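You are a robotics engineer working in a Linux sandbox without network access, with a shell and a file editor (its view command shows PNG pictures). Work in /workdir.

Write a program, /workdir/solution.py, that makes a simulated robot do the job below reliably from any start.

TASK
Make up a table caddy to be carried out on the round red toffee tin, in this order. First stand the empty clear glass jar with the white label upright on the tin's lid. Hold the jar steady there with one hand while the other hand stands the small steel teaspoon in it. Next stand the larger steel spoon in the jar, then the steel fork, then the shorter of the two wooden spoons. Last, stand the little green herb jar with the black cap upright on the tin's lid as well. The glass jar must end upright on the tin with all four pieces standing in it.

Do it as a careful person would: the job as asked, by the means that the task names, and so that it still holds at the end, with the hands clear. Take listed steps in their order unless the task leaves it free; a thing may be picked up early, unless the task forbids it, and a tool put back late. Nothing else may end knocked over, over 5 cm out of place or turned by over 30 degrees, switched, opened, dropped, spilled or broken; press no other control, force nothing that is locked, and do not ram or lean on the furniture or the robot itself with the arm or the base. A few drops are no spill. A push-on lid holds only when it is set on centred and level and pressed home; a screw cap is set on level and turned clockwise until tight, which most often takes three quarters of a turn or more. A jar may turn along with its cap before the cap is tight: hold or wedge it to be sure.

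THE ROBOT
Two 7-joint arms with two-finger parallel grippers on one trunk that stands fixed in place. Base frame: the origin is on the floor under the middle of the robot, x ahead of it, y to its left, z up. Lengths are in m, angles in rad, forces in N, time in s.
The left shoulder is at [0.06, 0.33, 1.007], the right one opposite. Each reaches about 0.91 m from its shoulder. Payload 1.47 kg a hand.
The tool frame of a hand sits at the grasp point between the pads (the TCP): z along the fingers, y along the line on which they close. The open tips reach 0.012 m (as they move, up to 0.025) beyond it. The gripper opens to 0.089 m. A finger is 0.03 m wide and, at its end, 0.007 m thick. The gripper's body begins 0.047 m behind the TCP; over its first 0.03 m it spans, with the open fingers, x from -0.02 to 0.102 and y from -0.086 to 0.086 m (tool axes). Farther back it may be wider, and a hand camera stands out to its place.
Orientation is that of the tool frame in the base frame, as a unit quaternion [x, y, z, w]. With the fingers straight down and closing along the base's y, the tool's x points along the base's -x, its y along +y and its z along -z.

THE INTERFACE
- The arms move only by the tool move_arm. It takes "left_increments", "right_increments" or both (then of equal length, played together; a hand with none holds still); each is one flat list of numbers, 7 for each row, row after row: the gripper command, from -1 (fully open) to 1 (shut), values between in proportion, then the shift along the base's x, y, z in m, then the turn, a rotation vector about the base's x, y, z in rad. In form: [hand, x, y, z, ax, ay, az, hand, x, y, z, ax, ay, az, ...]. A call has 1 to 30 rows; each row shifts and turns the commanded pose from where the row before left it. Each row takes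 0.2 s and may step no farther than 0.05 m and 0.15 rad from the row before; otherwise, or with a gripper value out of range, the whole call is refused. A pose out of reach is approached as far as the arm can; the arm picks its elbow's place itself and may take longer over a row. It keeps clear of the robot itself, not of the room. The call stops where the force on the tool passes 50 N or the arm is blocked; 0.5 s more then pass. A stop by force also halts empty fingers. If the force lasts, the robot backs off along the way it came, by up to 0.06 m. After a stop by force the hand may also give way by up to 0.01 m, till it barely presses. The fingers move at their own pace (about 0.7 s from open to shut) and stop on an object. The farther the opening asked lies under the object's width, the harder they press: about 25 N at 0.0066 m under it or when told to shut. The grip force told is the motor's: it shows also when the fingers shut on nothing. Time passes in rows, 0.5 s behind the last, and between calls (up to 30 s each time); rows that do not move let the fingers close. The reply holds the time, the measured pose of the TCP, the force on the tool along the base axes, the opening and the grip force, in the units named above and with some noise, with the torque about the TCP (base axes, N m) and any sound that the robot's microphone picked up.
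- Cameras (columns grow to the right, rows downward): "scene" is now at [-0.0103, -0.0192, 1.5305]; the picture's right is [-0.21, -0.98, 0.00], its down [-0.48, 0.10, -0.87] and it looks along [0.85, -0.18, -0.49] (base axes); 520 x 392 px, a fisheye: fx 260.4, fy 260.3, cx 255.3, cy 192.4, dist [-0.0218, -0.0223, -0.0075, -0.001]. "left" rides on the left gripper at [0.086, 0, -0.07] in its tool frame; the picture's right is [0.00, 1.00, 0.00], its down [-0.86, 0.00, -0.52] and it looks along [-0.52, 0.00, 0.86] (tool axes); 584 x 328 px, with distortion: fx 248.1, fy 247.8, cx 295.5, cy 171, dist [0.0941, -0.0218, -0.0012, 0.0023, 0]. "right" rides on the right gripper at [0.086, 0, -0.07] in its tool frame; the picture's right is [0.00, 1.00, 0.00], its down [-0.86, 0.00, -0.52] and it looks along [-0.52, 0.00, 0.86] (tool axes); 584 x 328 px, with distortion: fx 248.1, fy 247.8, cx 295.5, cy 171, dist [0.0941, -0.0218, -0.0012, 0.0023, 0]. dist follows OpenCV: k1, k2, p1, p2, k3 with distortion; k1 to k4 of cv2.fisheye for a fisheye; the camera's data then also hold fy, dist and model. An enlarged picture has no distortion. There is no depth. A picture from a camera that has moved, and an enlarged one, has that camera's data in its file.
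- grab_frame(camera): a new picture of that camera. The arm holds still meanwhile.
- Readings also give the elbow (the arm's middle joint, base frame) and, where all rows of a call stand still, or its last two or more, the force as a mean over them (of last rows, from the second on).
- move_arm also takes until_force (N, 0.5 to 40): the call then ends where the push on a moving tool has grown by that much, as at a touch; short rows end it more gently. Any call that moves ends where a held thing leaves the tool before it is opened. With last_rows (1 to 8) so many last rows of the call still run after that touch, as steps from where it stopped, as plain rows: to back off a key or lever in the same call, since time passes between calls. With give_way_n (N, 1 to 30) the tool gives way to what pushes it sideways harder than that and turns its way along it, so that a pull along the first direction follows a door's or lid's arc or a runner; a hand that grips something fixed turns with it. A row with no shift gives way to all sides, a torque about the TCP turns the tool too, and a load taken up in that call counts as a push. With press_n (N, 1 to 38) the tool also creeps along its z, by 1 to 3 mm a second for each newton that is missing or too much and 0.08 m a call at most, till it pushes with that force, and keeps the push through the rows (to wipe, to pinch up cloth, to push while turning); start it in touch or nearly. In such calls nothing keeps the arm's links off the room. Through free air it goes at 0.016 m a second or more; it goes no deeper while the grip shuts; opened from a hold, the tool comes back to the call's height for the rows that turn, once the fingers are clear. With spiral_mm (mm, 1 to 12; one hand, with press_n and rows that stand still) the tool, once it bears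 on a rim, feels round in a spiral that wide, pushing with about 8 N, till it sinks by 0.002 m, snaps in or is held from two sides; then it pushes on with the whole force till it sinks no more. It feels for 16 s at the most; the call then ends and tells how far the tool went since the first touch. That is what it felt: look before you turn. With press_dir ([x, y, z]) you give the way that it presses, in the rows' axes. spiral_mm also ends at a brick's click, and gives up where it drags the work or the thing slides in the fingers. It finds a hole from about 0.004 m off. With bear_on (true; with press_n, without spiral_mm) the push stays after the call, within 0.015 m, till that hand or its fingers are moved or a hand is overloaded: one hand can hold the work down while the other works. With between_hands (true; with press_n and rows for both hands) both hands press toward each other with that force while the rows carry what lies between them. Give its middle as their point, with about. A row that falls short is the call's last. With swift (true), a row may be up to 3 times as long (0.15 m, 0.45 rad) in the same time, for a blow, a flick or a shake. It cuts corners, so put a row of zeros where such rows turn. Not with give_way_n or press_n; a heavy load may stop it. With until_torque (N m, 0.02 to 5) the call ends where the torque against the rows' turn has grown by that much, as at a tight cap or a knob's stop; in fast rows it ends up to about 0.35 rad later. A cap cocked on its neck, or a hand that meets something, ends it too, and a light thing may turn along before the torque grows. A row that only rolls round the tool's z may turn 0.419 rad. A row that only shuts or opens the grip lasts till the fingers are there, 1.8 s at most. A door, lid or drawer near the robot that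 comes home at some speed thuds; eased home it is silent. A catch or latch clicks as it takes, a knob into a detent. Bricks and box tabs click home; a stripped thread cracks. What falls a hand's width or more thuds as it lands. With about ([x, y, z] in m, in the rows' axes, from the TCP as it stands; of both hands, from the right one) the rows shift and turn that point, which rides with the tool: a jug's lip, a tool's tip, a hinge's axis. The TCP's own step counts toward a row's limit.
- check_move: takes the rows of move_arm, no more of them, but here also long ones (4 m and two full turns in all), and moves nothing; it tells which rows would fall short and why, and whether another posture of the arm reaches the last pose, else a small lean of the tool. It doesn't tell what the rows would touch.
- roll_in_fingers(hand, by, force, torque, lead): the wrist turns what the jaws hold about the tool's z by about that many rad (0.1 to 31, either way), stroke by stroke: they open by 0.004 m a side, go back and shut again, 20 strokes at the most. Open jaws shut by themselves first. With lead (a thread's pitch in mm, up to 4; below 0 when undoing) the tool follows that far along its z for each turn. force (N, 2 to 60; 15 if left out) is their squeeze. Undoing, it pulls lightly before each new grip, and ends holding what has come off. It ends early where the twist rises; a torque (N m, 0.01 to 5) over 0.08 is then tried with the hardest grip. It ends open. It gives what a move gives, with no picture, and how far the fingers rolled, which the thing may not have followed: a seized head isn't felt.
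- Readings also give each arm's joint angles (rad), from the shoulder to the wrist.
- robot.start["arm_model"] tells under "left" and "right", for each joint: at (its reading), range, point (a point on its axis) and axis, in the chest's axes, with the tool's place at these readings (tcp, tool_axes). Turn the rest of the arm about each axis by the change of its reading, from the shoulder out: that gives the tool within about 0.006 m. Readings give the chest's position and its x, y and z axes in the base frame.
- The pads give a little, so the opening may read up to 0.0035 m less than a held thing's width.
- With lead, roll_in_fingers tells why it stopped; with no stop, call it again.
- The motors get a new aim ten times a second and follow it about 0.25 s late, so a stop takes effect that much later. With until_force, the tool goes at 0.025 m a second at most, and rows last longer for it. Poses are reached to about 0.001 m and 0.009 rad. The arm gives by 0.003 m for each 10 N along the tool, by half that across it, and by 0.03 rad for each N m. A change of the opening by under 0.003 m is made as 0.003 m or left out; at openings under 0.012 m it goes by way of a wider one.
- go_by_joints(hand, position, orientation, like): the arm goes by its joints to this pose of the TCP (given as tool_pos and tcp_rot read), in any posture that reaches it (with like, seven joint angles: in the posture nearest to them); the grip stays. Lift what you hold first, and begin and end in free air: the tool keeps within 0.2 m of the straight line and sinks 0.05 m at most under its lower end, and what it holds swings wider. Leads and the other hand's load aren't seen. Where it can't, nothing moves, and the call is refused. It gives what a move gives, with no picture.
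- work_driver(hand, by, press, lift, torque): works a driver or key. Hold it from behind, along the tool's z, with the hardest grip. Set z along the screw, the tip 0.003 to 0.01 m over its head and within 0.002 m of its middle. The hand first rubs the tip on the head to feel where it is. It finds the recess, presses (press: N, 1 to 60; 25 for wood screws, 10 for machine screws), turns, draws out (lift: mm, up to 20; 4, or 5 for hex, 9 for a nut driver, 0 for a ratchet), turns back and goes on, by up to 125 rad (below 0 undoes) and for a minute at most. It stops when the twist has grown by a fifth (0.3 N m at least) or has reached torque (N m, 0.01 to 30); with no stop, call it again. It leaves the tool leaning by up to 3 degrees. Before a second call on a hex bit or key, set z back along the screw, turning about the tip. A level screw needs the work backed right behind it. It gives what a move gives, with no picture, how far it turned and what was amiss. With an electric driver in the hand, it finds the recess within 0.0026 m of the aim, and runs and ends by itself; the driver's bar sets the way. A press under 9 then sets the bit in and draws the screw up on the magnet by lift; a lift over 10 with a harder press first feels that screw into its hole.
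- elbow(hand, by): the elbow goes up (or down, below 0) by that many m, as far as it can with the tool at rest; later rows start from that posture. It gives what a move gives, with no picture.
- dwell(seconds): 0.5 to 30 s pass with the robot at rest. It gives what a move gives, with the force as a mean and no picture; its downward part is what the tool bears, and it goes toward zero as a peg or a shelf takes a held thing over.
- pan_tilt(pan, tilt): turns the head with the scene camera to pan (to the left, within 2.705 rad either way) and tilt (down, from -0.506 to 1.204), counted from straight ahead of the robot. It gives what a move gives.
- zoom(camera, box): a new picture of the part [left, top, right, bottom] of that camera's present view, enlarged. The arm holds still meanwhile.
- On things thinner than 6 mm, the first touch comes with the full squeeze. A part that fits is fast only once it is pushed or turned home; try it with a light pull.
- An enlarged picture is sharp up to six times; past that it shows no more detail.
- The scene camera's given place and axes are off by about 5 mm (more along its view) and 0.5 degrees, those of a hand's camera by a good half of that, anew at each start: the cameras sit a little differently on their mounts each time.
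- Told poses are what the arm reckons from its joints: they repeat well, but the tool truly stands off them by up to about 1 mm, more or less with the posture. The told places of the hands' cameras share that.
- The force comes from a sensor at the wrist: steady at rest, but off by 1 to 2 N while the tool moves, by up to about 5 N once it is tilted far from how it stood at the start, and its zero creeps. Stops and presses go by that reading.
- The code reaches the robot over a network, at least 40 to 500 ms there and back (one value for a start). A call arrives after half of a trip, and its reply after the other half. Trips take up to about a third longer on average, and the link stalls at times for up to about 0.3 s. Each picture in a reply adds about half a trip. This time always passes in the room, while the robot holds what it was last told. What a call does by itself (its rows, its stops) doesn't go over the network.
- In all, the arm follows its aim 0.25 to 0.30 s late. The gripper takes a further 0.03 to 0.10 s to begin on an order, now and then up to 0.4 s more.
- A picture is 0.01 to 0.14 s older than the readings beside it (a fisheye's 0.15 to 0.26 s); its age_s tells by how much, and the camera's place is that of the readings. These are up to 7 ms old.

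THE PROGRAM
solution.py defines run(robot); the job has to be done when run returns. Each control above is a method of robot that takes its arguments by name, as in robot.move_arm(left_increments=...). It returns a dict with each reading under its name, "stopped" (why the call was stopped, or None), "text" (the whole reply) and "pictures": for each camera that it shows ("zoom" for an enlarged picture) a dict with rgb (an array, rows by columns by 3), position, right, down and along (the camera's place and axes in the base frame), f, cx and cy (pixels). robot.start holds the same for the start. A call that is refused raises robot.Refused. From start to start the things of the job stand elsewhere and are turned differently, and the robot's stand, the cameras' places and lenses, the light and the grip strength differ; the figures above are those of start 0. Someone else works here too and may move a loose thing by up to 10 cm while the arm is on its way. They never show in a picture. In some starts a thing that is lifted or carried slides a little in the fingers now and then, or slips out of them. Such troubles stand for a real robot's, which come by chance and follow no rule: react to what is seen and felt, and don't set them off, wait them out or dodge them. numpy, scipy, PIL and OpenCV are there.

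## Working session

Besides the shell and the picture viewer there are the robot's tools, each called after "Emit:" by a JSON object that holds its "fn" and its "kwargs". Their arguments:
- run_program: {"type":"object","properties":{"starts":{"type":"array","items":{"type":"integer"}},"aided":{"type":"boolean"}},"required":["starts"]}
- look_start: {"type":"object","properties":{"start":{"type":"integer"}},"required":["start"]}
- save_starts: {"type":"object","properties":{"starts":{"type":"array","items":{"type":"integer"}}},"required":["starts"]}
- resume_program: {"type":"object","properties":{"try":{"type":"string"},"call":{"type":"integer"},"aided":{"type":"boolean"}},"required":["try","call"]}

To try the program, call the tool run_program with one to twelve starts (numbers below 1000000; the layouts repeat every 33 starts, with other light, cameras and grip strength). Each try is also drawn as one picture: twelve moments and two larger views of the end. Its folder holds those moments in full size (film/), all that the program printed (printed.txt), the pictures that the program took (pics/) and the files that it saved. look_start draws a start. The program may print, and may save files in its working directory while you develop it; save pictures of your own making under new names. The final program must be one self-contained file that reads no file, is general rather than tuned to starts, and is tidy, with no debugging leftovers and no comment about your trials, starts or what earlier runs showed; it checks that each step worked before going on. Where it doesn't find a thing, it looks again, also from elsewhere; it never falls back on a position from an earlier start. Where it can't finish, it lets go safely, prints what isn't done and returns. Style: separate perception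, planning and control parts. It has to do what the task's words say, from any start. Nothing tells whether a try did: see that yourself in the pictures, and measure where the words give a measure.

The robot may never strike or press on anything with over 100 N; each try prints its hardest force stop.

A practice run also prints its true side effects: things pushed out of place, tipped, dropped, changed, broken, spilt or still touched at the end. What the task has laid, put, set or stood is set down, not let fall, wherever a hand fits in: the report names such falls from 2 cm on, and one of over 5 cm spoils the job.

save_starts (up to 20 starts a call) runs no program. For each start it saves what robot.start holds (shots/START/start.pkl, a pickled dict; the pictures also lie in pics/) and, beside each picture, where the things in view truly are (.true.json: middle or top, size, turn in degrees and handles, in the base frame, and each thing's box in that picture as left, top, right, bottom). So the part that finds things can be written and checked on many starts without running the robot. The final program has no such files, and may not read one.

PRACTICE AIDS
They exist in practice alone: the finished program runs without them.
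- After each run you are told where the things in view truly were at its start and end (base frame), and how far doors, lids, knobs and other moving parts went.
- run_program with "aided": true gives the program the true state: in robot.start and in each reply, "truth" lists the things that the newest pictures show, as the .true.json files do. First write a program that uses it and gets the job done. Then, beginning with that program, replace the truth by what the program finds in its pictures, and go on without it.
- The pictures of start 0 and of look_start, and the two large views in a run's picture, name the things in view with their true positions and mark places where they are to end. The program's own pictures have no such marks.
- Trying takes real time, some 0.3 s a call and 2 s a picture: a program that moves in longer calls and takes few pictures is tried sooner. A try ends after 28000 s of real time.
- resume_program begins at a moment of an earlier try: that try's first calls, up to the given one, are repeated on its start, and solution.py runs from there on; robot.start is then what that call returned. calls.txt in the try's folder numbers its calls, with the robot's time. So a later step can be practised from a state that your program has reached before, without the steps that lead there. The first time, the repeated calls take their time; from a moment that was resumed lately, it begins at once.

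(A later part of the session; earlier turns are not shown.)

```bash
            except Setback as setback:
                print(f"{what}: {setback}")
                for arm in (self.left, self.right):
                    if not (arm.opening == 0.0 and arm.gap > 0.078 and arm.pose.lean > 1.3):
                        arm.set_opening(max(arm.opening, min(arm.gap + 0.02, FULL_OPENING)))
                        arm.park()
                if what == "glass jar":
                    self.tin, self.glass, self.herb, self.salt, self.pieces = self.sight.survey()
        return False

    def make(self):
        self.begin()
        if self.attempt("glass jar", self.stand_glass):
            for kind in KINDS:
                self.attempt(kind.name, self.stand_piece, kind)
            self.attempt("herb jar", self.stand_herb)


def run(robot):
    Caddy(robot).make()
E
cat > b_see.py <<'E'

# ======================================================================================
# Perception
# ======================================================================================


class View:
    """A picture with its camera."""

    def __init__(self, picture):
        self.rgb = picture.get("rgb")
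        self.place = np.array(picture["position"], float)
        self.axes = Rotation.from_matrix([picture["right"], picture["down"], picture["along"]]).as_matrix()
        self.focal = np.array([picture["f"], picture.get("fy", picture["f"])], float)
        self.centre = np.array([picture["cx"], picture["cy"]], float)
        self.lens = picture.get("dist")
        self.fisheye = picture.get("model") == "fisheye"

    def project(self, points):
        x, y, z = np.moveaxis((np.asarray(points, float) - self.place) @ self.axes.T, -1, 0)
        if self.fisheye:
            radius = np.hypot(x, y) + 1e-12
            angle = np.arctan2(radius, z)
            scale = angle * np.polyval([*self.lens[::-1], 1.0], angle ** 2) / radius
            x, y = x * scale, y * scale
        else:
            x, y = x / np.maximum(z, 1e-6), y / np.maximum(z, 1e-6)
            if self.lens is not None:
                k1, k2, p1, p2, k3 = self.lens
                square = np.minimum(x * x + y * y, 3.0)
                scale = 1 + square * (k1 + square * (k2 + square * k3))
                x, y = (x * scale + 2 * p1 * x * y + p2 * (square + 2 * x * x),
                        y * scale + 2 * p2 * x * y + p1 * (square + 2 * y * y))
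        return np.stack([x, y], -1) * self.focal + self.centre

E
cat > ../dev/aid.py <<'E'

class Sight:
    NAMES={'tin':'tin of toffees','glass':'glass jar','herb':'spice jar','salt':'salt canister'}
    def __init__(s,link): s.link=link; s.T={}; s.note(link.readings); s.head=None
    def note(s,r):
        for t in r.get('truth',[]):
            if 'centre' in t: s.T[t['name']]=t
    def turn_head(s,pan):
        s.link.call('pan_tilt',pan=pan,tilt=0.8); s.head=View(s.link.call('grab_frame',camera='scene')['pictures']['scene'])
    def close_up(s,point,half):
        uv=s.head.project(point); h=half/np.linalg.norm(point-s.head.place)*s.head.focal[0]
        s.note(s.link.call('zoom',camera='scene',box=[int(v) for v in (*(uv-h),*(uv+h))]))
    def hand_view(s,arm): s.note(s.link.call('grab_frame',camera=arm.side))
    def st(s,k):
        t=s.T.get(s.NAMES[k]); return t and Standing(at_height(t['centre'],t['foot_top_z'][0]),deg(t['yaw']))
    def ly(s,kind):
        t=s.T[kind.name]; z=t['foot_top_z'][0]
        return Lying(kind,at_height(t['centre'],WORKTOP if z<0.93 else z),deg(t['yaw'])+(np.pi/2 if kind.wooden else 0))
    def half(s,sign): s.close_up(np.array([0.53,0.22 if sign>0 else -0.13,WORKTOP+0.02]),0.27)
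    def survey(s):
        s.half(-1); s.half(1)
        return s.st('tin'),s.st('glass'),s.st('herb'),s.st('salt'),{k:s.ly(k) for k in KINDS}
    def tin_from_hand(s,arm,g): s.hand_view(arm); return s.st('tin')
    def glass_from_hand(s,arm,g): s.hand_view(arm); return s.st('glass')
    def herb_from_hand(s,arm,g): s.hand_view(arm); return s.st('herb')
    def piece_from_hand(s,arm,g): s.hand_view(arm); return s.ly(g.kind)
    def glass_on_lid(s,g): s.close_up(g.foot+0.08*UP,0.17); return s.st('glass')
    def find_piece(s,k): s.half(-1 if k is TEASPOON else 1); return s.ly(k)
    def find_herb(s): s.half(-1); return s.st('herb')
    def is_free(s,P):
        o=np.array(s.T['salt canister']['centre'] if 'salt canister' in s.T else s.T['salt lid']['centre'])[:2]-[0.678,-0.062]; x,y=(P[:,:2]-o).T
        return bool(np.all((x>0.37)&(y>-0.215)&(y<0.45)&(x<np.where(y<-0.12,0.76,0.57))))
E
cat > ../dev/logger.py <<'E'


class _Logged:
    def __init__(s,robot):
        s._r=robot; s.start=robot.start; s.Refused=robot.Refused; s._f=open('log.jsonl','w'); s._n=0; s._put('start',{},robot.start)
    def _put(s,name,k,r):
        import json,sys,time
        f=sys._getframe(2); st=[]
        while f: st.append(f.f_code.co_name+':'+str(f.f_lineno)); f=f.f_back
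        d={a:b for a,b in r.items() if a not in('pictures','text','arm_model')}
        d.update(n=s._n,call=name,args={a:(len(b)//7 if a.endswith('increments') else b) for a,b in k.items()},stack=st,pics=list(r.get('pictures',{})),heard=[l for l in r.get('text','').split('\n') if 'heard' in l],cpu=time.process_time())
        s._f.write(json.dumps(d,default=lambda o:o.tolist())+'\n'); s._f.flush(); s._n+=1
    def __getattr__(s,name):
        def f(**k):
            r=getattr(s._r,name)(**k); s._put(name,k,r); return r
        return f
_run=run
def run(robot): _run(_Logged(robot))
E
cat > ../dev/build.sh <<'E'
#!/bin/bash
cd /workdir
case $1 in
 aid) cat src/a_head.py src/b_see.py dev/aid.py src/c_plan.py src/d_control.py src/e_job.py dev/logger.py > solution.py;;
 log) cat src/a_head.py src/b_see.py src/c_plan.py src/d_control.py src/e_job.py dev/logger.py > solution.py;;
 final) cat src/a_head.py src/b_see.py src/c_plan.py src/d_control.py src/e_job.py > solution.py;;
esac
python3 -m py_compile solution.py && cp solution.py dev/sol.py
E
chmod +x ../dev/build.sh; ../dev/build.sh aid
cat > ../dev/fake.py <<'E'
"""kinematic stand-in for the robot: checks planning on all layouts offline"""
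import sys,time
from common import *
import sol
from sol import *
class Fake:
    class Refused(Exception): pass
    def __init__(s,n):
        s.start=start(n); s.T=truth(n); s.S={k:v for k,v in s.start.items() if k!='pictures'}
        salt=np.array(s.T['short wooden spoon']['centre'])-[0.39,0.2,0.916]; s.off=salt
        s.T['salt canister']={'name':'salt canister','centre':(np.array([0.678,-0.062,0.981])+salt).tolist(),'yaw':0,'foot_top_z':[0.91,1.05]}
        s.start['truth']=list(s.T.values())
        s.C={h:Chain(s.start,h) for h in('left','right')}
n=0
def plans(n,verbose=True):
    F=Fake(n); c=Caddy(F); c.sight.note(F.start); S=c.sight; out=[]
    for a in (c.left,c.right):
        q=a.chain.follow(a.joints,[a.pose,a.rest]); out.append('%s%.1f'%(a.side[0],-1 if q is None else np.abs(q-a.rest_joints).max()))
        a.pose=a.rest; c.link.readings[a.side+'_joint angles']=a.rest_joints
    c.tin,c.glass,c.herb,c.salt=[S.st(k) for k in('tin','glass','herb','salt')]; c.pieces={k:S.ly(k) for k in KINDS}
    o=F.off; pot=[post(np.array([0.85,-0.175,0.91])+o,0.058,0.18),post(np.array([0.745,-0.047,0.91])+o,0.04,0.128)]+[post(np.array([0.81,-0.146,0.91])+o+t*heading(deg(-114)),0.008,0.3) for t in np.linspace(-0.034,0.034,7)]
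    seat=seats_on_lid(c.tin); t0=time.time()
    p=plan_glass(c.right,c.glass,seat[0],c.posts(c.glass))
    if p: g=p.reach[-1]; out.append('glass az%4.0f l%.2f d%.0f salt%.0f pot%.0f via%d'%(np.degrees(g.azimuth),g.lean,(1.024-g.point[2])*1e3,1e3*route_room(p.reach,FULL_OPENING,c.posts(c.glass)),1e3*route_room(p.reach+p.carry,FULL_OPENING,pot),len(p.carry)))
    else: out.append('glass NONE')
    c.glass=Standing(seat[0],0.0)
    if not plan_steadying(c.left,c.glass): out.append('NOHOLD')
    for k in KINDS:
        pc=c.pieces[k]; a=c.right if k is TEASPOON else c.left; p=plan_piece(a,pc,c.glass,c.posts(pc),0.006); txt=k.name[:2]
        if p is None:
            sl=plan_slide(a,pc,c.posts(pc),S.is_free)
            if sl:
                sh=sl.carry[0].point-sl.reach[-1].point; pc=c.pieces[k]=pc.moved(sh); txt+='>%.0f,%.0f'%(sh[0]*1e3,sh[1]*1e3); p=plan_piece(a,pc,c.glass,c.posts(pc),0.002)
            else: txt+=' NOSLIDE'
        out.append(txt+(' NONE' if p is None else ' %.0f/%.0f m%.0f'%(np.degrees(p.reach[-1].azimuth),np.degrees(p.carry[-1].azimuth),p.merit*1e3)))
        del c.pieces[k]; c.stood.append(k)
    p=plan_herb(c.right,c.herb,seat[1],c.glass,c.posts(c.herb))
    out.append('herb '+('NONE' if p is None else '%.0f/%.0f l%.0f m%.0f'%(np.degrees(p.reach[-1].azimuth),np.degrees(p.carry[-1].azimuth),np.degrees(p.carry[-1].lean),(p.merit-0.02*p.carry[-1].lean)*1e3)))
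    print(n,'|'.join(out),'%.0fs'%(time.time()-t0))
if __name__=='__main__':
    for n in (map(int,sys.argv[1:]) if sys.argv[1:] else range(33)): plans(n)
E
cd ../dev; python3 fake.py
```

```text
0 l0.3|r0.1|glass az   6 l0.85 d18 salt16 pot47 via3|te>56,-33 NONE|sp 90/-62 m-7|fo 90/-62 m-7|sh -90/-62 m-11|herb 80/65 l72 m5 7s
1 l0.2|r0.1|glass az  -8 l0.55 d12 salt13 pot-2 via3|te>77,-21 NONE|sp -87/-62 m-6|fo 90/-62 m-7|sh -90/-62 m-11|herb 80/65 l72 m5 6s
2 l0.2|r0.1|glass az  71 l1.00 d18 salt56 pot49 via3|te>95,0 180/62 m1|sp 90/-62 m-7|fo 90/-62 m-7|sh -90/-62 m-11|herb 80/65 l72 m5 5s
3 l0.2|r0.1|glass az  -8 l0.55 d12 salt13 pot-2 via3|te>69,-41 179/62 m1|sp 90/-62 m-7|fo 90/-62 m-7|sh -90/-62 m-11|herb 80/65 l72 m5 5s
4 l0.3|r0.2|glass az  21 l0.85 d18 salt32 pot57 via3|te NOSLIDE NONE|sp 90/-62 m-7|fo 90/-62 m-7|sh -90/-62 m-11|herb 80/65 l72 m5 3s
5 l0.2|r0.1|glass az  67 l1.00 d18 salt69 pot53 via2|te>77,-21 NONE|sp 90/-62 m-7|fo 90/-62 m-7|sh -90/-62 m-11|herb 80/65 l72 m5 6s
6 l0.3|r0.1|glass az  21 l0.85 d18 salt27 pot70 via3|te>77,-21 NONE|sp 90/-62 m-7|fo 90/-62 m-7|sh -90/-62 m-11|herb 80/65 l72 m5 6s
7 l0.1|r0.2|glass az  34 l0.70 d18 salt27 pot64 via3|te -5/62 m1|sp 90/-62 m-7|fo 90/-62 m-7|sh -90/-62 m-11|herb 80/65 l72 m5 3s
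8 l0.0|r0.1|glass az  40 l0.70 d18 salt46 pot49 via3|te>56,-33 180/62 m1|sp 90/-62 m-7|fo -90/-62 m-8|sh -90/-62 m-11|herb 80/65 l72 m5 5s
9 l0.3|r0.1|glass az  13 l0.85 d18 salt33 pot57 via3|te>121,-32 NONE|sp 90/-62 m-7|fo 90/-62 m-7|sh -90/-62 m-11|herb 80/65 l72 m5 6s
10 l0.0|r0.1|glass az  81 l1.00 d18 salt54 pot46 via3|te>77,-21 NONE|sp 90/-62 m-7|fo 90/-62 m-7|sh -90/-62 m-11|herb 80/65 l72 m5 5s
11 l0.1|r0.2|glass az  29 l0.85 d18 salt34 pot62 via3|te>121,-32 NONE|sp 90/-62 m-7|fo 90/-62 m-7|sh -90/-62 m-11|herb 80/65 l72 m5 7s
12 l0.2|r0.2|glass az  83 l1.00 d18 salt57 pot28 via3|te>56,-33 180/62 m1|sp 90/-62 m-7|fo 90/-62 m-7|sh -90/-62 m-11|herb 80/65 l72 m5 4s
13 l0.2|r0.1|glass az  88 l0.70 d18 salt49 pot5 via3|te>56,-33 180/62 m1|sp 90/-62 m-7|fo 90/-62 m-7|sh -90/-62 m-11|herb 80/65 l72 m5 4s
14 l0.2|r0.2|glass az  69 l1.00 d18 salt47 pot47 via3|te>95,0 180/62 m1|sp -86/-62 m-6|fo 90/-62 m-7|sh -90/-62 m-11|herb 80/65 l72 m5 4s
15 l0.2|r0.1|glass az  10 l0.85 d18 salt11 pot38 via3|te 23/62 m1|sp>-10,64 -81/-62 m-5|fo 90/-62 m-7|sh -90/-62 m-11|herb 80/65 l72 m5 4s
16 l0.0|r0.2|glass az  -8 l0.55 d12 salt13 pot-2 via3|te>56,-33 180/62 m1|sp 90/-62 m-7|fo 92/-62 m-7|sh -90/-62 m-11|herb 80/65 l72 m5 6s
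17 l0.3|r0.2|glass az -16 l1.00 d18 salt9 pot59 via3|te>77,-21 180/62 m1|sp 90/-62 m-7|fo 90/-62 m-7|sh -90/-62 m-11|herb 80/65 l72 m5 6s
18 l0.2|r0.1|glass az  -8 l0.55 d12 salt13 pot-2 via3|te 3/62 m1|sp 90/-62 m-7|fo 90/-62 m-7|sh -90/-62 m-11|herb 80/65 l72 m5 4s
19 l0.3|r0.2|glass az  17 l0.85 d18 salt21 pot40 via3|te>56,-33 NONE|sp 90/-62 m-7|fo 90/-62 m-7|sh -90/-62 m-11|herb 80/65 l72 m5 6s
20 l0.2|r0.2|glass az  73 l1.00 d18 salt54 pot30 via3|te>95,0 180/62 m1|sp 90/-62 m-7|fo 90/-62 m-7|sh -90/-62 m-11|herb 80/65 l72 m5 5s
21 l0.2|r0.3|glass az   4 l0.85 d18 salt31 pot62 via3|te>56,-33 180/62 m-5|sp 90/-62 m-7|fo -98/-62 m-6|sh -90/-62 m-11|herb 80/65 l72 m5 6s
22 l0.0|r0.1|glass az  -8 l0.55 d12 salt13 pot-2 via3|te -8/62 m1|sp 90/-62 m-7|fo 90/-62 m-7|sh -90/-62 m-11|herb 80/65 l72 m5 3s
23 l0.2|r0.2|glass az   6 l0.85 d18 salt18 pot49 via3|te>95,0 180/62 m1|sp 90/-62 m-7|fo 90/-62 m-7|sh -90/-62 m-11|herb 80/65 l72 m5 5s
24 l0.3|r0.2|glass az  30 l0.85 d18 salt33 pot64 via3|te 6/62 m1|sp 90/-62 m-7|fo 90/-62 m-7|sh -90/-62 m-11|herb 80/65 l72 m5 4s
25 l0.3|r0.1|glass az  35 l0.70 d18 salt37 pot53 via3|te>56,-33 180/62 m1|sp 90/-62 m-7|fo 90/-62 m-7|sh -90/-62 m-11|herb 80/65 l72 m5 6s
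26 l0.3|r0.2|glass az  87 l0.55 d18 salt45 pot1 via3|te -32/62 m1|sp 90/-62 m-7|fo 90/-62 m-7|sh -90/-62 m-11|herb 80/65 l72 m5 3s
27 l0.4|r0.1|glass az  -8 l0.55 d12 salt13 pot-2 via3|te -7/62 m1|sp 90/-62 m-7|fo 93/-62 m-7|sh -90/-62 m-11|herb 80/65 l72 m5 3s
28 l0.0|r0.0|glass az  -8 l0.55 d12 salt13 pot-2 via3|te 10/62 m1|sp 90/-62 m-7|fo>7,50 -98/-62 m-6|sh -90/-62 m-11|herb 80/65 l72 m5 4s
29 l0.1|r0.1|glass az  87 l0.55 d18 salt43 pot15 via3|te NOSLIDE NONE|sp 90/-62 m-7|fo 90/-62 m-7|sh -90/-62 m-11|herb 100/65 l72 m5 2s
30 l0.2|r0.1|glass az  23 l0.85 d18 salt30 pot55 via3|te>56,-33 NONE|sp 90/-62 m-7|fo>3,50 -94/-62 m-6|sh -90/-62 m-11|herb 80/65 l72 m5 7s
31 l0.3|r0.2|glass az  -8 l0.55 d12 salt13 pot-2 via3|te 9/62 m1|sp 90/-62 m-7|fo 90/-62 m-7|sh -90/-62 m-11|herb 80/65 l72 m5 4s
32 l0.3|r0.2|glass az  41 l0.70 d18 salt45 pot52 via3|te>95,0 NONE|sp 88/-62 m-7|fo 90/-62 m-7|sh -90/-62 m-11|herb 80/65 l72 m5 7s
```

```bash
cd /workdir; ls; ls src dev runs; wc -l src/*.py dev/*.py; cat src/a_head.py src/b_see.py
```

```text
__pycache__
dev
pics
runs
shots
solution.py
src
start0
dev:
aid.py
base.py
build.sh
common.py
exp1.py
exp2.py
exp3.py
fake.py
k2.py
kin.py
logger.py
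sol.py
v.png
v2.png
v_left.png
v_right.png
v_scene.png

runs:
003_start2
004_start2
005_start2
006_start11
006_start13
006_start19
006_start28
006_start30
006_start7

src:
a_head.py
b_see.py
c_plan.py
d_control.py
e_job.py
   154 src/a_head.py
    35 src/b_see.py
   297 src/c_plan.py
   153 src/d_control.py
   183 src/e_job.py
    32 dev/aid.py
    64 dev/base.py
    35 dev/common.py
    30 dev/exp1.py
    49 dev/exp2.py
   110 dev/exp3.py
    41 dev/fake.py
    31 dev/k2.py
    32 dev/kin.py
    18 dev/logger.py
   872 dev/sol.py
  2136 total
"""Make up a table caddy on the toffee tin.

The glass jar is stood on the tin's lid, the teaspoon (while the other hand holds the jar), the
spoon, the fork and the short wooden spoon are stood in it, and the herb jar is stood beside it.

Parts: geometry, perception (pictures to things), planning (things to routes), control (routes to
robot calls) and the job itself. Lengths are in m, angles in rad, all in the base frame.
"""
from dataclasses import dataclass, replace
from enum import Enum
from functools import lru_cache
from itertools import product

import cv2
import numpy as np
from scipy.optimize import minimize
from scipy.spatial.transform import Rotation

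# ======================================================================================
# The things and their measures
# ======================================================================================

WORKTOP = 0.91            # height of the worktop; every pick and set-down ends by touch
HEADROOM = 0.54           # free height between the worktop and the wall cupboards
TIN_RADIUS, TIN_HEIGHT = 0.095, 0.078
LID = WORKTOP + TIN_HEIGHT
GLASS_WIDTH, GLASS_NECK, GLASS_HEIGHT, GLASS_FLOOR = 0.084, 0.073, 0.114, 0.004
GLASS_REACH = 0.048       # from its axis to a corner
HERB_RADIUS, HERB_CAP_RADIUS, HERB_HEIGHT = 0.0195, 0.017, 0.098
SALT_RADIUS, SALT_HEIGHT = 0.034, 0.145


@dataclass(frozen=True)
class Kind:
    """A piece of cutlery. Its foot is the end that goes down into the jar."""
    name: str
    outline: tuple        # (distance from the foot, half width, height when it lies) along it
    grips: tuple          # distances from the foot at which it may be pinched, best first
    wooden: bool = False

    @property
    def length(self):
        return self.outline[-1][0]

    def profile(self, along):
        """Half width and height at these distances from the foot."""
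        table = np.array(self.outline)
        return np.interp(along, table[:, 0], table[:, 1]), np.interp(along, table[:, 0], table[:, 2])


TEASPOON = Kind("teaspoon", (
    (0.0, 0.002, 0.012), (0.003, 0.006, 0.012), (0.011, 0.0115, 0.011), (0.023, 0.0145, 0.010),
    (0.034, 0.013, 0.010), (0.042, 0.008, 0.010), (0.047, 0.003, 0.011), (0.090, 0.0038, 0.008),
    (0.130, 0.0047, 0.003), (0.137, 0.004, 0.002), (0.140, 0.001, 0.002)), (0.116, 0.122, 0.108))
SPOON = Kind("spoon", (
    (0.0, 0.003, 0.016), (0.004, 0.009, 0.016), (0.015, 0.016, 0.015), (0.031, 0.0195, 0.013),
    (0.046, 0.017, 0.013), (0.057, 0.010, 0.013), (0.063, 0.003, 0.014), (0.120, 0.005, 0.010),
    (0.176, 0.006, 0.004), (0.185, 0.005, 0.003), (0.189, 0.001, 0.003)), (0.136, 0.150, 0.165, 0.120))
FORK = Kind("fork", (
    (0.0, 0.0115, 0.020), (0.025, 0.012, 0.008), (0.052, 0.0125, 0.003), (0.062, 0.0115, 0.006),
    (0.074, 0.006, 0.011), (0.085, 0.003, 0.013), (0.135, 0.0047, 0.008), (0.183, 0.0056, 0.003),
    (0.191, 0.0046, 0.002), (0.195, 0.001, 0.002)), (0.138, 0.152, 0.168, 0.122))
WOODEN_SPOON = Kind("short wooden spoon", (
    (0.0, 0.004, 0.0055), (0.003, 0.0056, 0.0055), (0.187, 0.005, 0.0065), (0.191, 0.011, 0.0065),
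    (0.202, 0.0175, 0.0065), (0.216, 0.020, 0.0065), (0.231, 0.017, 0.0065), (0.242, 0.009, 0.0065),
    (0.246, 0.002, 0.0065)), (0.160, 0.145, 0.130), wooden=True)
KINDS = (TEASPOON, SPOON, FORK, WOODEN_SPOON)

# ======================================================================================
# Geometry
# ======================================================================================

UP = np.array([0.0, 0.0, 1.0])
deg = np.radians


def heading(azimuth):
    return np.array([np.cos(azimuth), np.sin(azimuth), 0.0])


def azimuth_of(vector):
    return float(np.arctan2(vector[1], vector[0]))


def nearest_angle(angle, to, period=2 * np.pi):
    return to + (angle - to + period / 2) % period - period / 2


def at_height(point, z):
    return np.array([point[0], point[1], z], float)


def apart(a, b):
    """Level distance between two points."""
    return float(np.hypot(a[0] - b[0], a[1] - b[1]))


def turn_between(first, second):
    return Rotation.from_matrix(second @ first.T).as_rotvec()


@dataclass(frozen=True, eq=False)
class Pose:
    """A hand whose fingers close level. They lean from straight down toward the azimuth, which is
    also the camera's side. The azimuth is not wrapped: it tells how the wrist is wound."""
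    point: np.ndarray
    azimuth: float
    lean: float

    @property
    def axes(self):
        ahead, sin, cos = heading(self.azimuth), np.sin(self.lean), np.cos(self.lean)
        return np.column_stack([ahead * cos + UP * sin, [ahead[1], -ahead[0], 0.0], ahead * sin - UP * cos])

    def moved(self, shift):
        return replace(self, point=self.point + shift)

    def at(self, z):
        return replace(self, point=at_height(self.point, z))

    def placing(self, local, target):
        """The same bearing, moved so that a point of the tool frame lies at the target."""
        return replace(self, point=target - self.axes @ local)

    def to_base(self, local):
        return self.point + local @ self.axes.T

    def to_tool(self, points):
        return (points - self.point) @ self.axes


@dataclass(frozen=True, eq=False)
class Standing:
    """An upright thing: the middle of its foot, and the way that one of its faces looks."""
    foot: np.ndarray
    yaw: float = 0.0


@dataclass(frozen=True, eq=False)
class Lying:
    """A lying piece: its middle on the surface under it, and the way that its foot points."""
    kind: Kind
    middle: np.ndarray
    yaw: float

    def spine(self, along):
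        """Points of its middle line at these distances from the foot."""
        along = np.asarray(along, float)
        ahead = (self.kind.length / 2 - along)[..., None] * heading(self.yaw)
        return self.middle + ahead + self.kind.profile(along)[1][..., None] * UP

    def moved(self, shift):
        return replace(self, middle=self.middle + shift)


# ======================================================================================
# Perception
# ======================================================================================


class View:
    """A picture with its camera."""

    def __init__(self, picture):
        self.rgb = picture.get("rgb")
        self.place = np.array(picture["position"], float)
        self.axes = Rotation.from_matrix([picture["right"], picture["down"], picture["along"]]).as_matrix()
        self.focal = np.array([picture["f"], picture.get("fy", picture["f"])], float)
        self.centre = np.array([picture["cx"], picture["cy"]], float)
        self.lens = picture.get("dist")
        self.fisheye = picture.get("model") == "fisheye"

    def project(self, points):
        x, y, z = np.moveaxis((np.asarray(points, float) - self.place) @ self.axes.T, -1, 0)
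        if self.fisheye:
            radius = np.hypot(x, y) + 1e-12
            angle = np.arctan2(radius, z)
            scale = angle * np.polyval([*self.lens[::-1], 1.0], angle ** 2) / radius
            x, y = x * scale, y * scale
        else:
            x, y = x / np.maximum(z, 1e-6), y / np.maximum(z, 1e-6)
            if self.lens is not None:
                k1, k2, p1, p2, k3 = self.lens
                square = np.minimum(x * x + y * y, 3.0)
                scale = 1 + square * (k1 + square * (k2 + square * k3))
                x, y = (x * scale + 2 * p1 * x * y + p2 * (square + 2 * x * x),
                        y * scale + 2 * p2 * x * y + p1 * (square + 2 * y * y))
        return np.stack([x, y], -1) * self.focal + self.centre
```

```bash
cd /workdir; cat src/c_plan.py
```

```text
# ======================================================================================
# Planning
# ======================================================================================

FULL_OPENING = 0.089
PINCH_OPENING = 0.030
ROW_STEP, ROW_TURN = 0.035, 0.125
LOOK_DOWN = 0.545         # the lean at which a hand's camera looks straight down
CAMERA = np.array([0.086, 0.0, -0.07])
STAND_LEAN = deg(76)      # a pinched piece then hangs 14 degrees off the vertical
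SAFE_GAP = 0.012          # more room than this round the hand counts for nothing


def finger_reach(opening):
    """How far the finger tips stand beyond the TCP."""
    return float(np.interp(opening, [0.0, 0.035, 0.06, FULL_OPENING], [0.025, 0.025, 0.0215, 0.012]))


@lru_cache(maxsize=None)
def hand_points(opening):
    """Points on the outside of the hand and wrist, in the tool frame."""
    half, tip = opening / 2, finger_reach(opening)
    joint = np.array([half + 0.018, tip - 0.041])
    knuckle = np.array([np.interp(opening, [0.0, 0.023, FULL_OPENING], [0.056, 0.066, 0.088]),
                        np.interp(opening, [0.0, 0.023, FULL_OPENING], [-0.040, -0.045, -0.068])])
    points = []
    for side in (-1, 1):
        for x in (-0.015, 0.0, 0.015):
            points += [(x, side * (half + out), tip - back)
                       for out, back in ((0.0, 0.0), (0.007, 0.0), (0.012, 0.014), (0.012, 0.028), (0.018, 0.041))]
        for x, share in product((-0.007, 0.007), (0.25, 0.5, 0.75, 1.0)):
            y, z = joint + share * (knuckle - joint)
            points.append((x, side * y, z))
        for z, depth in ((-0.047, 0.020), (-0.07, 0.025), (-0.095, 0.030), (-0.13, 0.037)):
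            points += [(side * depth, y, z) for y in np.linspace(-0.052, 0.052, 5)]
        points += [(x, side * 0.015, z) for x, z in ((0.068, -0.064), (0.094, -0.048), (0.108, -0.072), (0.083, -0.090),
                                                     (0.06, -0.12), (-0.052, -0.09), (-0.052, -0.13))]
    for z, angle in product((-0.16, -0.2, -0.25, -0.29), np.arange(8) * np.pi / 4):
        points.append((0.046 * np.cos(angle), 0.046 * np.sin(angle), z))
    return np.array(points)


def post(foot, radius, height):
    """An obstacle: an upright cylinder as (x, y, radius, bottom, top)."""
    return foot[0], foot[1], radius, foot[2], foot[2] + height


def piece_posts(piece):
    along = np.linspace(0.004, piece.kind.length - 0.004, 24)
    return [post(at_height(point, piece.middle[2]), max(half, 0.005), height + 0.004)
            for point, half, height in zip(piece.spine(along), *piece.kind.profile(along))]


def cylinder_points(foot, radius, height):
    return np.array([foot + radius * heading(angle) + z * UP
                     for angle, z in product(np.arange(12) * np.pi / 6, (0.0, height / 2, height))])


def room_round(points, posts):
    """The least distance from the points to the obstacles and the cupboards overhead."""
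    points = np.reshape(points, (-1, 3))
    room = WORKTOP + HEADROOM - points[:, 2].max()
    if len(posts):
        x, y, radius, bottom, top = np.array(posts).T
        out = np.hypot(points[:, :1] - x, points[:, 1:2] - y) - radius
        over = np.maximum(points[:, 2:] - top, bottom - points[:, 2:])
        distance = np.hypot(np.maximum(out, 0), np.maximum(over, 0)) + np.minimum(np.maximum(out, over), 0)
        room = min(room, distance.min())
    return float(room)


def steps_along(route, step=ROW_STEP, turn=ROW_TURN):
    """The poses, one for each row, that lead from the route's first pose through the others."""
    poses = []
    for a, b in zip(route, route[1:]):
        rows = max(np.linalg.norm(b.point - a.point) / step, np.hypot(b.azimuth - a.azimuth, b.lean - a.lean) / turn)
        count = max(1, int(np.ceil(rows)))
        poses += [Pose(a.point + t * (b.point - a.point), a.azimuth + t * (b.azimuth - a.azimuth),
                       a.lean + t * (b.lean - a.lean)) for t in np.arange(1, count + 1) / count]
    return poses


def route_room(route, opening, posts, load=()):
    """The least room that the hand and its load (points of the tool frame) have along a route."""
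    local = np.vstack([hand_points(opening), np.reshape(load, (-1, 3))])
    return room_round([pose.to_base(local) for pose in [route[0]] + steps_along(route, 0.02)], posts)


class Chain:
    """The arm's joints. The robot follows rows by the least joint motion, and so does this."""

    def __init__(self, start, side):
        model = start["arm_model"][side]
        origin, frame = np.array(start["chest position"]), np.array(start["chest axes"]).T
        self.zero, self.limits = np.array(model["at"]), np.array(model["range"])
        self.pivots = np.array(model["point"]) @ frame.T + origin
        self.axes = np.array(model["axis"]) @ frame.T
        self.axes /= np.linalg.norm(self.axes, axis=1, keepdims=True)
        self.tcp = frame @ model["tcp"] + origin
        self.tool = Rotation.from_matrix(frame @ np.array(model["tool_axes"]).T).as_matrix()

    def forward(self, joints):
        """The TCP, the tool's axes and the Jacobian."""
        turned, shift, pivots, axes = np.eye(3), np.zeros(3), [], []
        turns = Rotation.from_rotvec(self.axes * (joints - self.zero)[:, None]).as_matrix()
        for pivot, axis, turn in zip(self.pivots, self.axes, turns):
            pivots.append(turned @ pivot + shift)
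            axes.append(turned @ axis)
            shift = shift + turned @ (pivot - turn @ pivot)
            turned = turned @ turn
        tcp, axes = turned @ self.tcp + shift, np.array(axes)
        return tcp, turned @ self.tool, np.vstack([np.cross(axes, tcp - np.array(pivots)).T, axes.T])

    def solve(self, joints, pose, rounds=8):
        """The nearest joint angles that reach the pose, or None."""
        joints, wanted = np.array(joints, float), pose.axes
        for _ in range(rounds):
            tcp, axes, jacobian = self.forward(joints)
            error = np.r_[pose.point - tcp, turn_between(axes, wanted)]
            if np.linalg.norm(error) < 5e-4:
                return joints
            change = jacobian.T @ np.linalg.solve(jacobian @ jacobian.T + 1e-5 * np.eye(6), error)
            joints = joints + change * min(1.0, 0.4 / np.abs(change).max())
        return None

    def follow(self, joints, route):
        """The joint angles at the route's end, or None if it leads out of reach or near a stop."""
        for pose in steps_along(route):
            before, joints = joints, self.solve(joints, pose)
            if joints is None or np.abs(joints - before).max() > 0.45:
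                return None
            if np.minimum(joints - self.limits[:, 0], self.limits[:, 1] - joints).min() < 0.1:
                return None
        return joints


@dataclass(frozen=True, eq=False)
class Plan:
    """The way to a grip (its last pose is the grip itself) and the way on with the load."""
    reach: list
    carry: list
    merit: float = 0.0


def first_followable(arm, plans):
    """The best of the plans that the arm can follow from where it is."""
    for plan in sorted(plans, key=lambda plan: -plan.merit):
        if arm.chain.follow(arm.joints, [arm.pose] + plan.reach + plan.carry) is not None:
            return plan
    return None


def windings(azimuth):
    azimuth = nearest_angle(azimuth, 0.0)
    return [a for a in (azimuth, azimuth - 2 * np.pi, azimuth + 2 * np.pi) if abs(a) < deg(250)]


def camera_over(point, height, azimuth=0.0):
    """The pose from which the hand's camera looks straight down on a point."""
    return Pose(np.zeros(3), azimuth, LOOK_DOWN).placing(CAMERA, point + height * UP)


def seats_on_lid(tin):
    """Where the glass jar and the herb jar are to stand."""
    across = heading(deg(65))
    return at_height(tin.foot + 0.028 * across, LID), at_height(tin.foot - 0.057 * across, LID)


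def roomiest_way(start, end, opening, posts, load):
    """A level way between two poses, straight or round one corner, and the room that it has."""
    line = end.point - start.point
    aside = np.cross(UP, line) / max(np.linalg.norm(line), 1e-6)
    ways = [(0.0, [start, end])]
    for share, swerve in product((0.3, 0.6), (-0.08, -0.04, 0.04, 0.08)):
        corner = Pose(start.point + share * line + swerve * aside, start.azimuth, start.lean)
        ways.append((abs(swerve), [start, corner, end]))
    rated = [(min(route_room(way, opening, posts, load), SAFE_GAP), swerve, way) for swerve, way in ways]
    room, _, way = max(rated, key=lambda entry: entry[0] - 0.02 * entry[1])
    return way, room


def plan_glass(arm, glass, seat, posts):
    """Grip the jar across two flats from above and behind, and carry it to over its seat."""
    plans = []
    faces = nearest_angle(glass.yaw, 0.0, np.pi / 2) + np.array([-1, 0, 1]) * np.pi / 2
    for azimuth, lean, depth in product(faces, (0.55, 0.7, 0.85, 1.0), (0.018, 0.012)):
        grip = Pose(glass.foot + (GLASS_HEIGHT - depth) * UP, azimuth, lean)
        reach = [grip.moved(0.075 * UP), grip]
        room = route_room(reach, FULL_OPENING, posts)
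        if room < 0.0:
            continue
        lift = (seat[2] - glass.foot[2] + 0.025) * UP
        over = Pose(seat + (GLASS_HEIGHT - depth + 0.025) * UP, nearest_angle(0.0, azimuth, np.pi / 2), lean)
        load = grip.to_tool(cylinder_points(glass.foot, GLASS_REACH, GLASS_HEIGHT))
        carry, way_room = roomiest_way(grip.moved(lift), over, GLASS_WIDTH, posts, load)
        # Nothing is known of what stands behind the jar, so the hand should hardly reach past it.
        overhang = grip.to_base(hand_points(FULL_OPENING))[:, 0].max() - glass.foot[0]
        merit = min(room, SAFE_GAP) + way_room - 0.5 * max(overhang - 0.04, 0.0) + 0.5 * depth - 0.002 * lean
        plans.append(Plan(reach, carry, merit))
    return first_followable(arm, plans)


def plan_steadying(arm, glass):
    """Come in level from the arm's own side and take the jar low, so that its mouth stays free."""
    plans = []
    nearest = nearest_angle(glass.yaw, -arm.sign * deg(70), np.pi / 2)
    for lean in deg([85, 80]):
        grip = Pose(glass.foot + 0.047 * UP - 0.006 * heading(nearest), nearest, lean)
        back = grip.moved(-0.075 * heading(nearest))
        plans.append(Plan([back.moved(0.08 * UP - 0.06 * heading(nearest)), back, grip], [], lean))
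    return first_followable(arm, plans)


def pinch_pose(piece, along, azimuth):
    return Pose(at_height(piece.spine(along), piece.middle[2] + finger_reach(0.0)), azimuth, 0.0)


def pinch_room(piece, along, posts):
    grip = pinch_pose(piece, along, piece.yaw + np.pi)
    return route_room([grip.at(max(grip.point[2] + 0.085, LID + 0.035)), grip], PINCH_OPENING, posts)


def entry_poses(glass, azimuth, foot):
    """Where a hand holds the piece (its foot given in the tool frame) beside the jar, over the
    mouth, half way in and on the jar's floor. The foot goes down on the hand's side, so that the
    piece comes to lean away from the hand, clear of the next one."""
    bearing, ahead = Pose(np.zeros(3), azimuth, STAND_LEAN), heading(azimuth)
    stations = ((0.10, GLASS_HEIGHT + 0.035), (0.006, GLASS_HEIGHT + 0.025), (0.013, 0.06), (0.019, -0.025))
    return [bearing.placing(foot, glass.foot - back * ahead + height * UP) for back, height in stations]


def plan_piece(arm, piece, glass, posts, least_room):
    """Pinch the handle from above, the camera on the side away from the foot, and turn the hand
    nearly level, so that the piece hangs foot down beside the jar."""
    plans = []
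    for rank, along in enumerate(piece.kind.grips):
        room = pinch_room(piece, along, posts)
        if room < least_room:
            continue
        for azimuth, swing in product(windings(piece.yaw + np.pi), deg([62, 75, 90])):
            grip = pinch_pose(piece, along, azimuth)
            load = grip.to_tool(piece.spine(np.linspace(0.0, piece.kind.length, 9)))
            entry = entry_poses(glass, -arm.sign * swing, load[0])
            high = grip.at(WORKTOP + 0.215)
            reach = [high, grip.at(max(grip.point[2] + 0.085, LID + 0.035)), grip]
            for aside in (0.0, 0.05, 0.1):
                away = aside * heading(azimuth_of(grip.point - glass.foot))
                carry = [grip.moved(0.03 * UP), high.moved(away), entry[0]]
                way_room = min(route_room(carry, 0.01, posts, load), route_room([arm.pose, high], PINCH_OPENING, posts))
                merit = min(room, SAFE_GAP) + min(way_room, SAFE_GAP) - 0.003 * rank - 0.01 * swing - 0.03 * aside
                plans.append(Plan(reach, carry, merit - 0.0005 * abs(azimuth - entry[0].azimuth)))
    return first_followable(arm, plans)


def plan_slide(arm, piece, posts, is_free):
    """Where there is no room for a pinch: press a finger tip on the piece and slide it into the open."""
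    kind = piece.kind
    spine = piece.spine(np.linspace(0.0, kind.length, 8))
    pinch = pinch_pose(piece, kind.grips[0], piece.yaw + np.pi).to_base(hand_points(PINCH_OPENING))
    shifts = []
    for distance, direction in product(np.arange(0.02, 0.17, 0.015), np.arange(24) * np.pi / 12):
        shift = distance * heading(piece.yaw + direction)
        swept = np.concatenate([spine + share * shift for share in np.linspace(0.0, 1.0, 9)[1:]])
        room = room_round(pinch + shift, posts)
        if room > 0.008 and is_free(swept) and room_round(swept, posts) > min(0.012, room_round(spine, posts) - 0.001):
            shifts.append((min(room, 0.025) - 0.12 * distance - 0.004 * abs(np.sin(direction)), shift))
    plans = []
    for merit, shift in sorted(shifts, key=lambda entry: -entry[0])[:4]:
        for share, turn in product((0.45, 0.55, 0.35), np.arange(8) * np.pi / 4):
            for azimuth in windings(piece.yaw + turn):
                press = pinch_pose(piece, share * kind.length, azimuth).moved(0.008 * UP)
                reach = [press.at(WORKTOP + 0.215), press.at(max(press.point[2] + 0.075, LID + 0.035)), press]
                carry = [press.moved(shift), reach[1].moved(shift)]
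                room = route_room(reach + carry, 0.0, posts)
                if room > 0.002:
                    plans.append(Plan(reach, carry, merit + min(room, SAFE_GAP) - 0.02 * abs(share - 0.45)
                                      - 0.001 * abs(azimuth) - 0.003 * abs(np.sin(2 * turn))))
    return first_followable(arm, plans)


def plan_herb(arm, herb, seat, glass, posts):
    """Take the herb jar from the side and bring it in toward the glass jar, under the cutlery."""
    plans = []
    inward = azimuth_of(glass.foot - seat)
    for azimuth, lean, swing in product(deg(np.arange(0, 121, 20)), deg([72, 62, 52]), deg([0, 15, -15])):
        grip = Pose(herb.foot + 0.058 * UP, azimuth, lean)
        back = grip.moved(-0.045 * heading(azimuth) + 0.02 * UP)
        reach = [back.at(LID + 0.10), back, grip]
        over = Pose(seat + (0.058 + 0.022) * UP, inward + swing, lean)
        carry = [grip.at(over.point[2]), over.moved(-0.03 * heading(over.azimuth)), over]
        load = grip.to_tool(cylinder_points(herb.foot, HERB_RADIUS, HERB_HEIGHT))
        room = min(route_room(reach, 0.07, posts), route_room(carry, 0.04, posts, load))
        plans.append(Plan(reach, carry, min(room, SAFE_GAP) + 0.02 * lean - 0.004 * abs(swing)
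                          - 0.002 * abs(azimuth - inward)))
    return first_followable(arm, plans)
```

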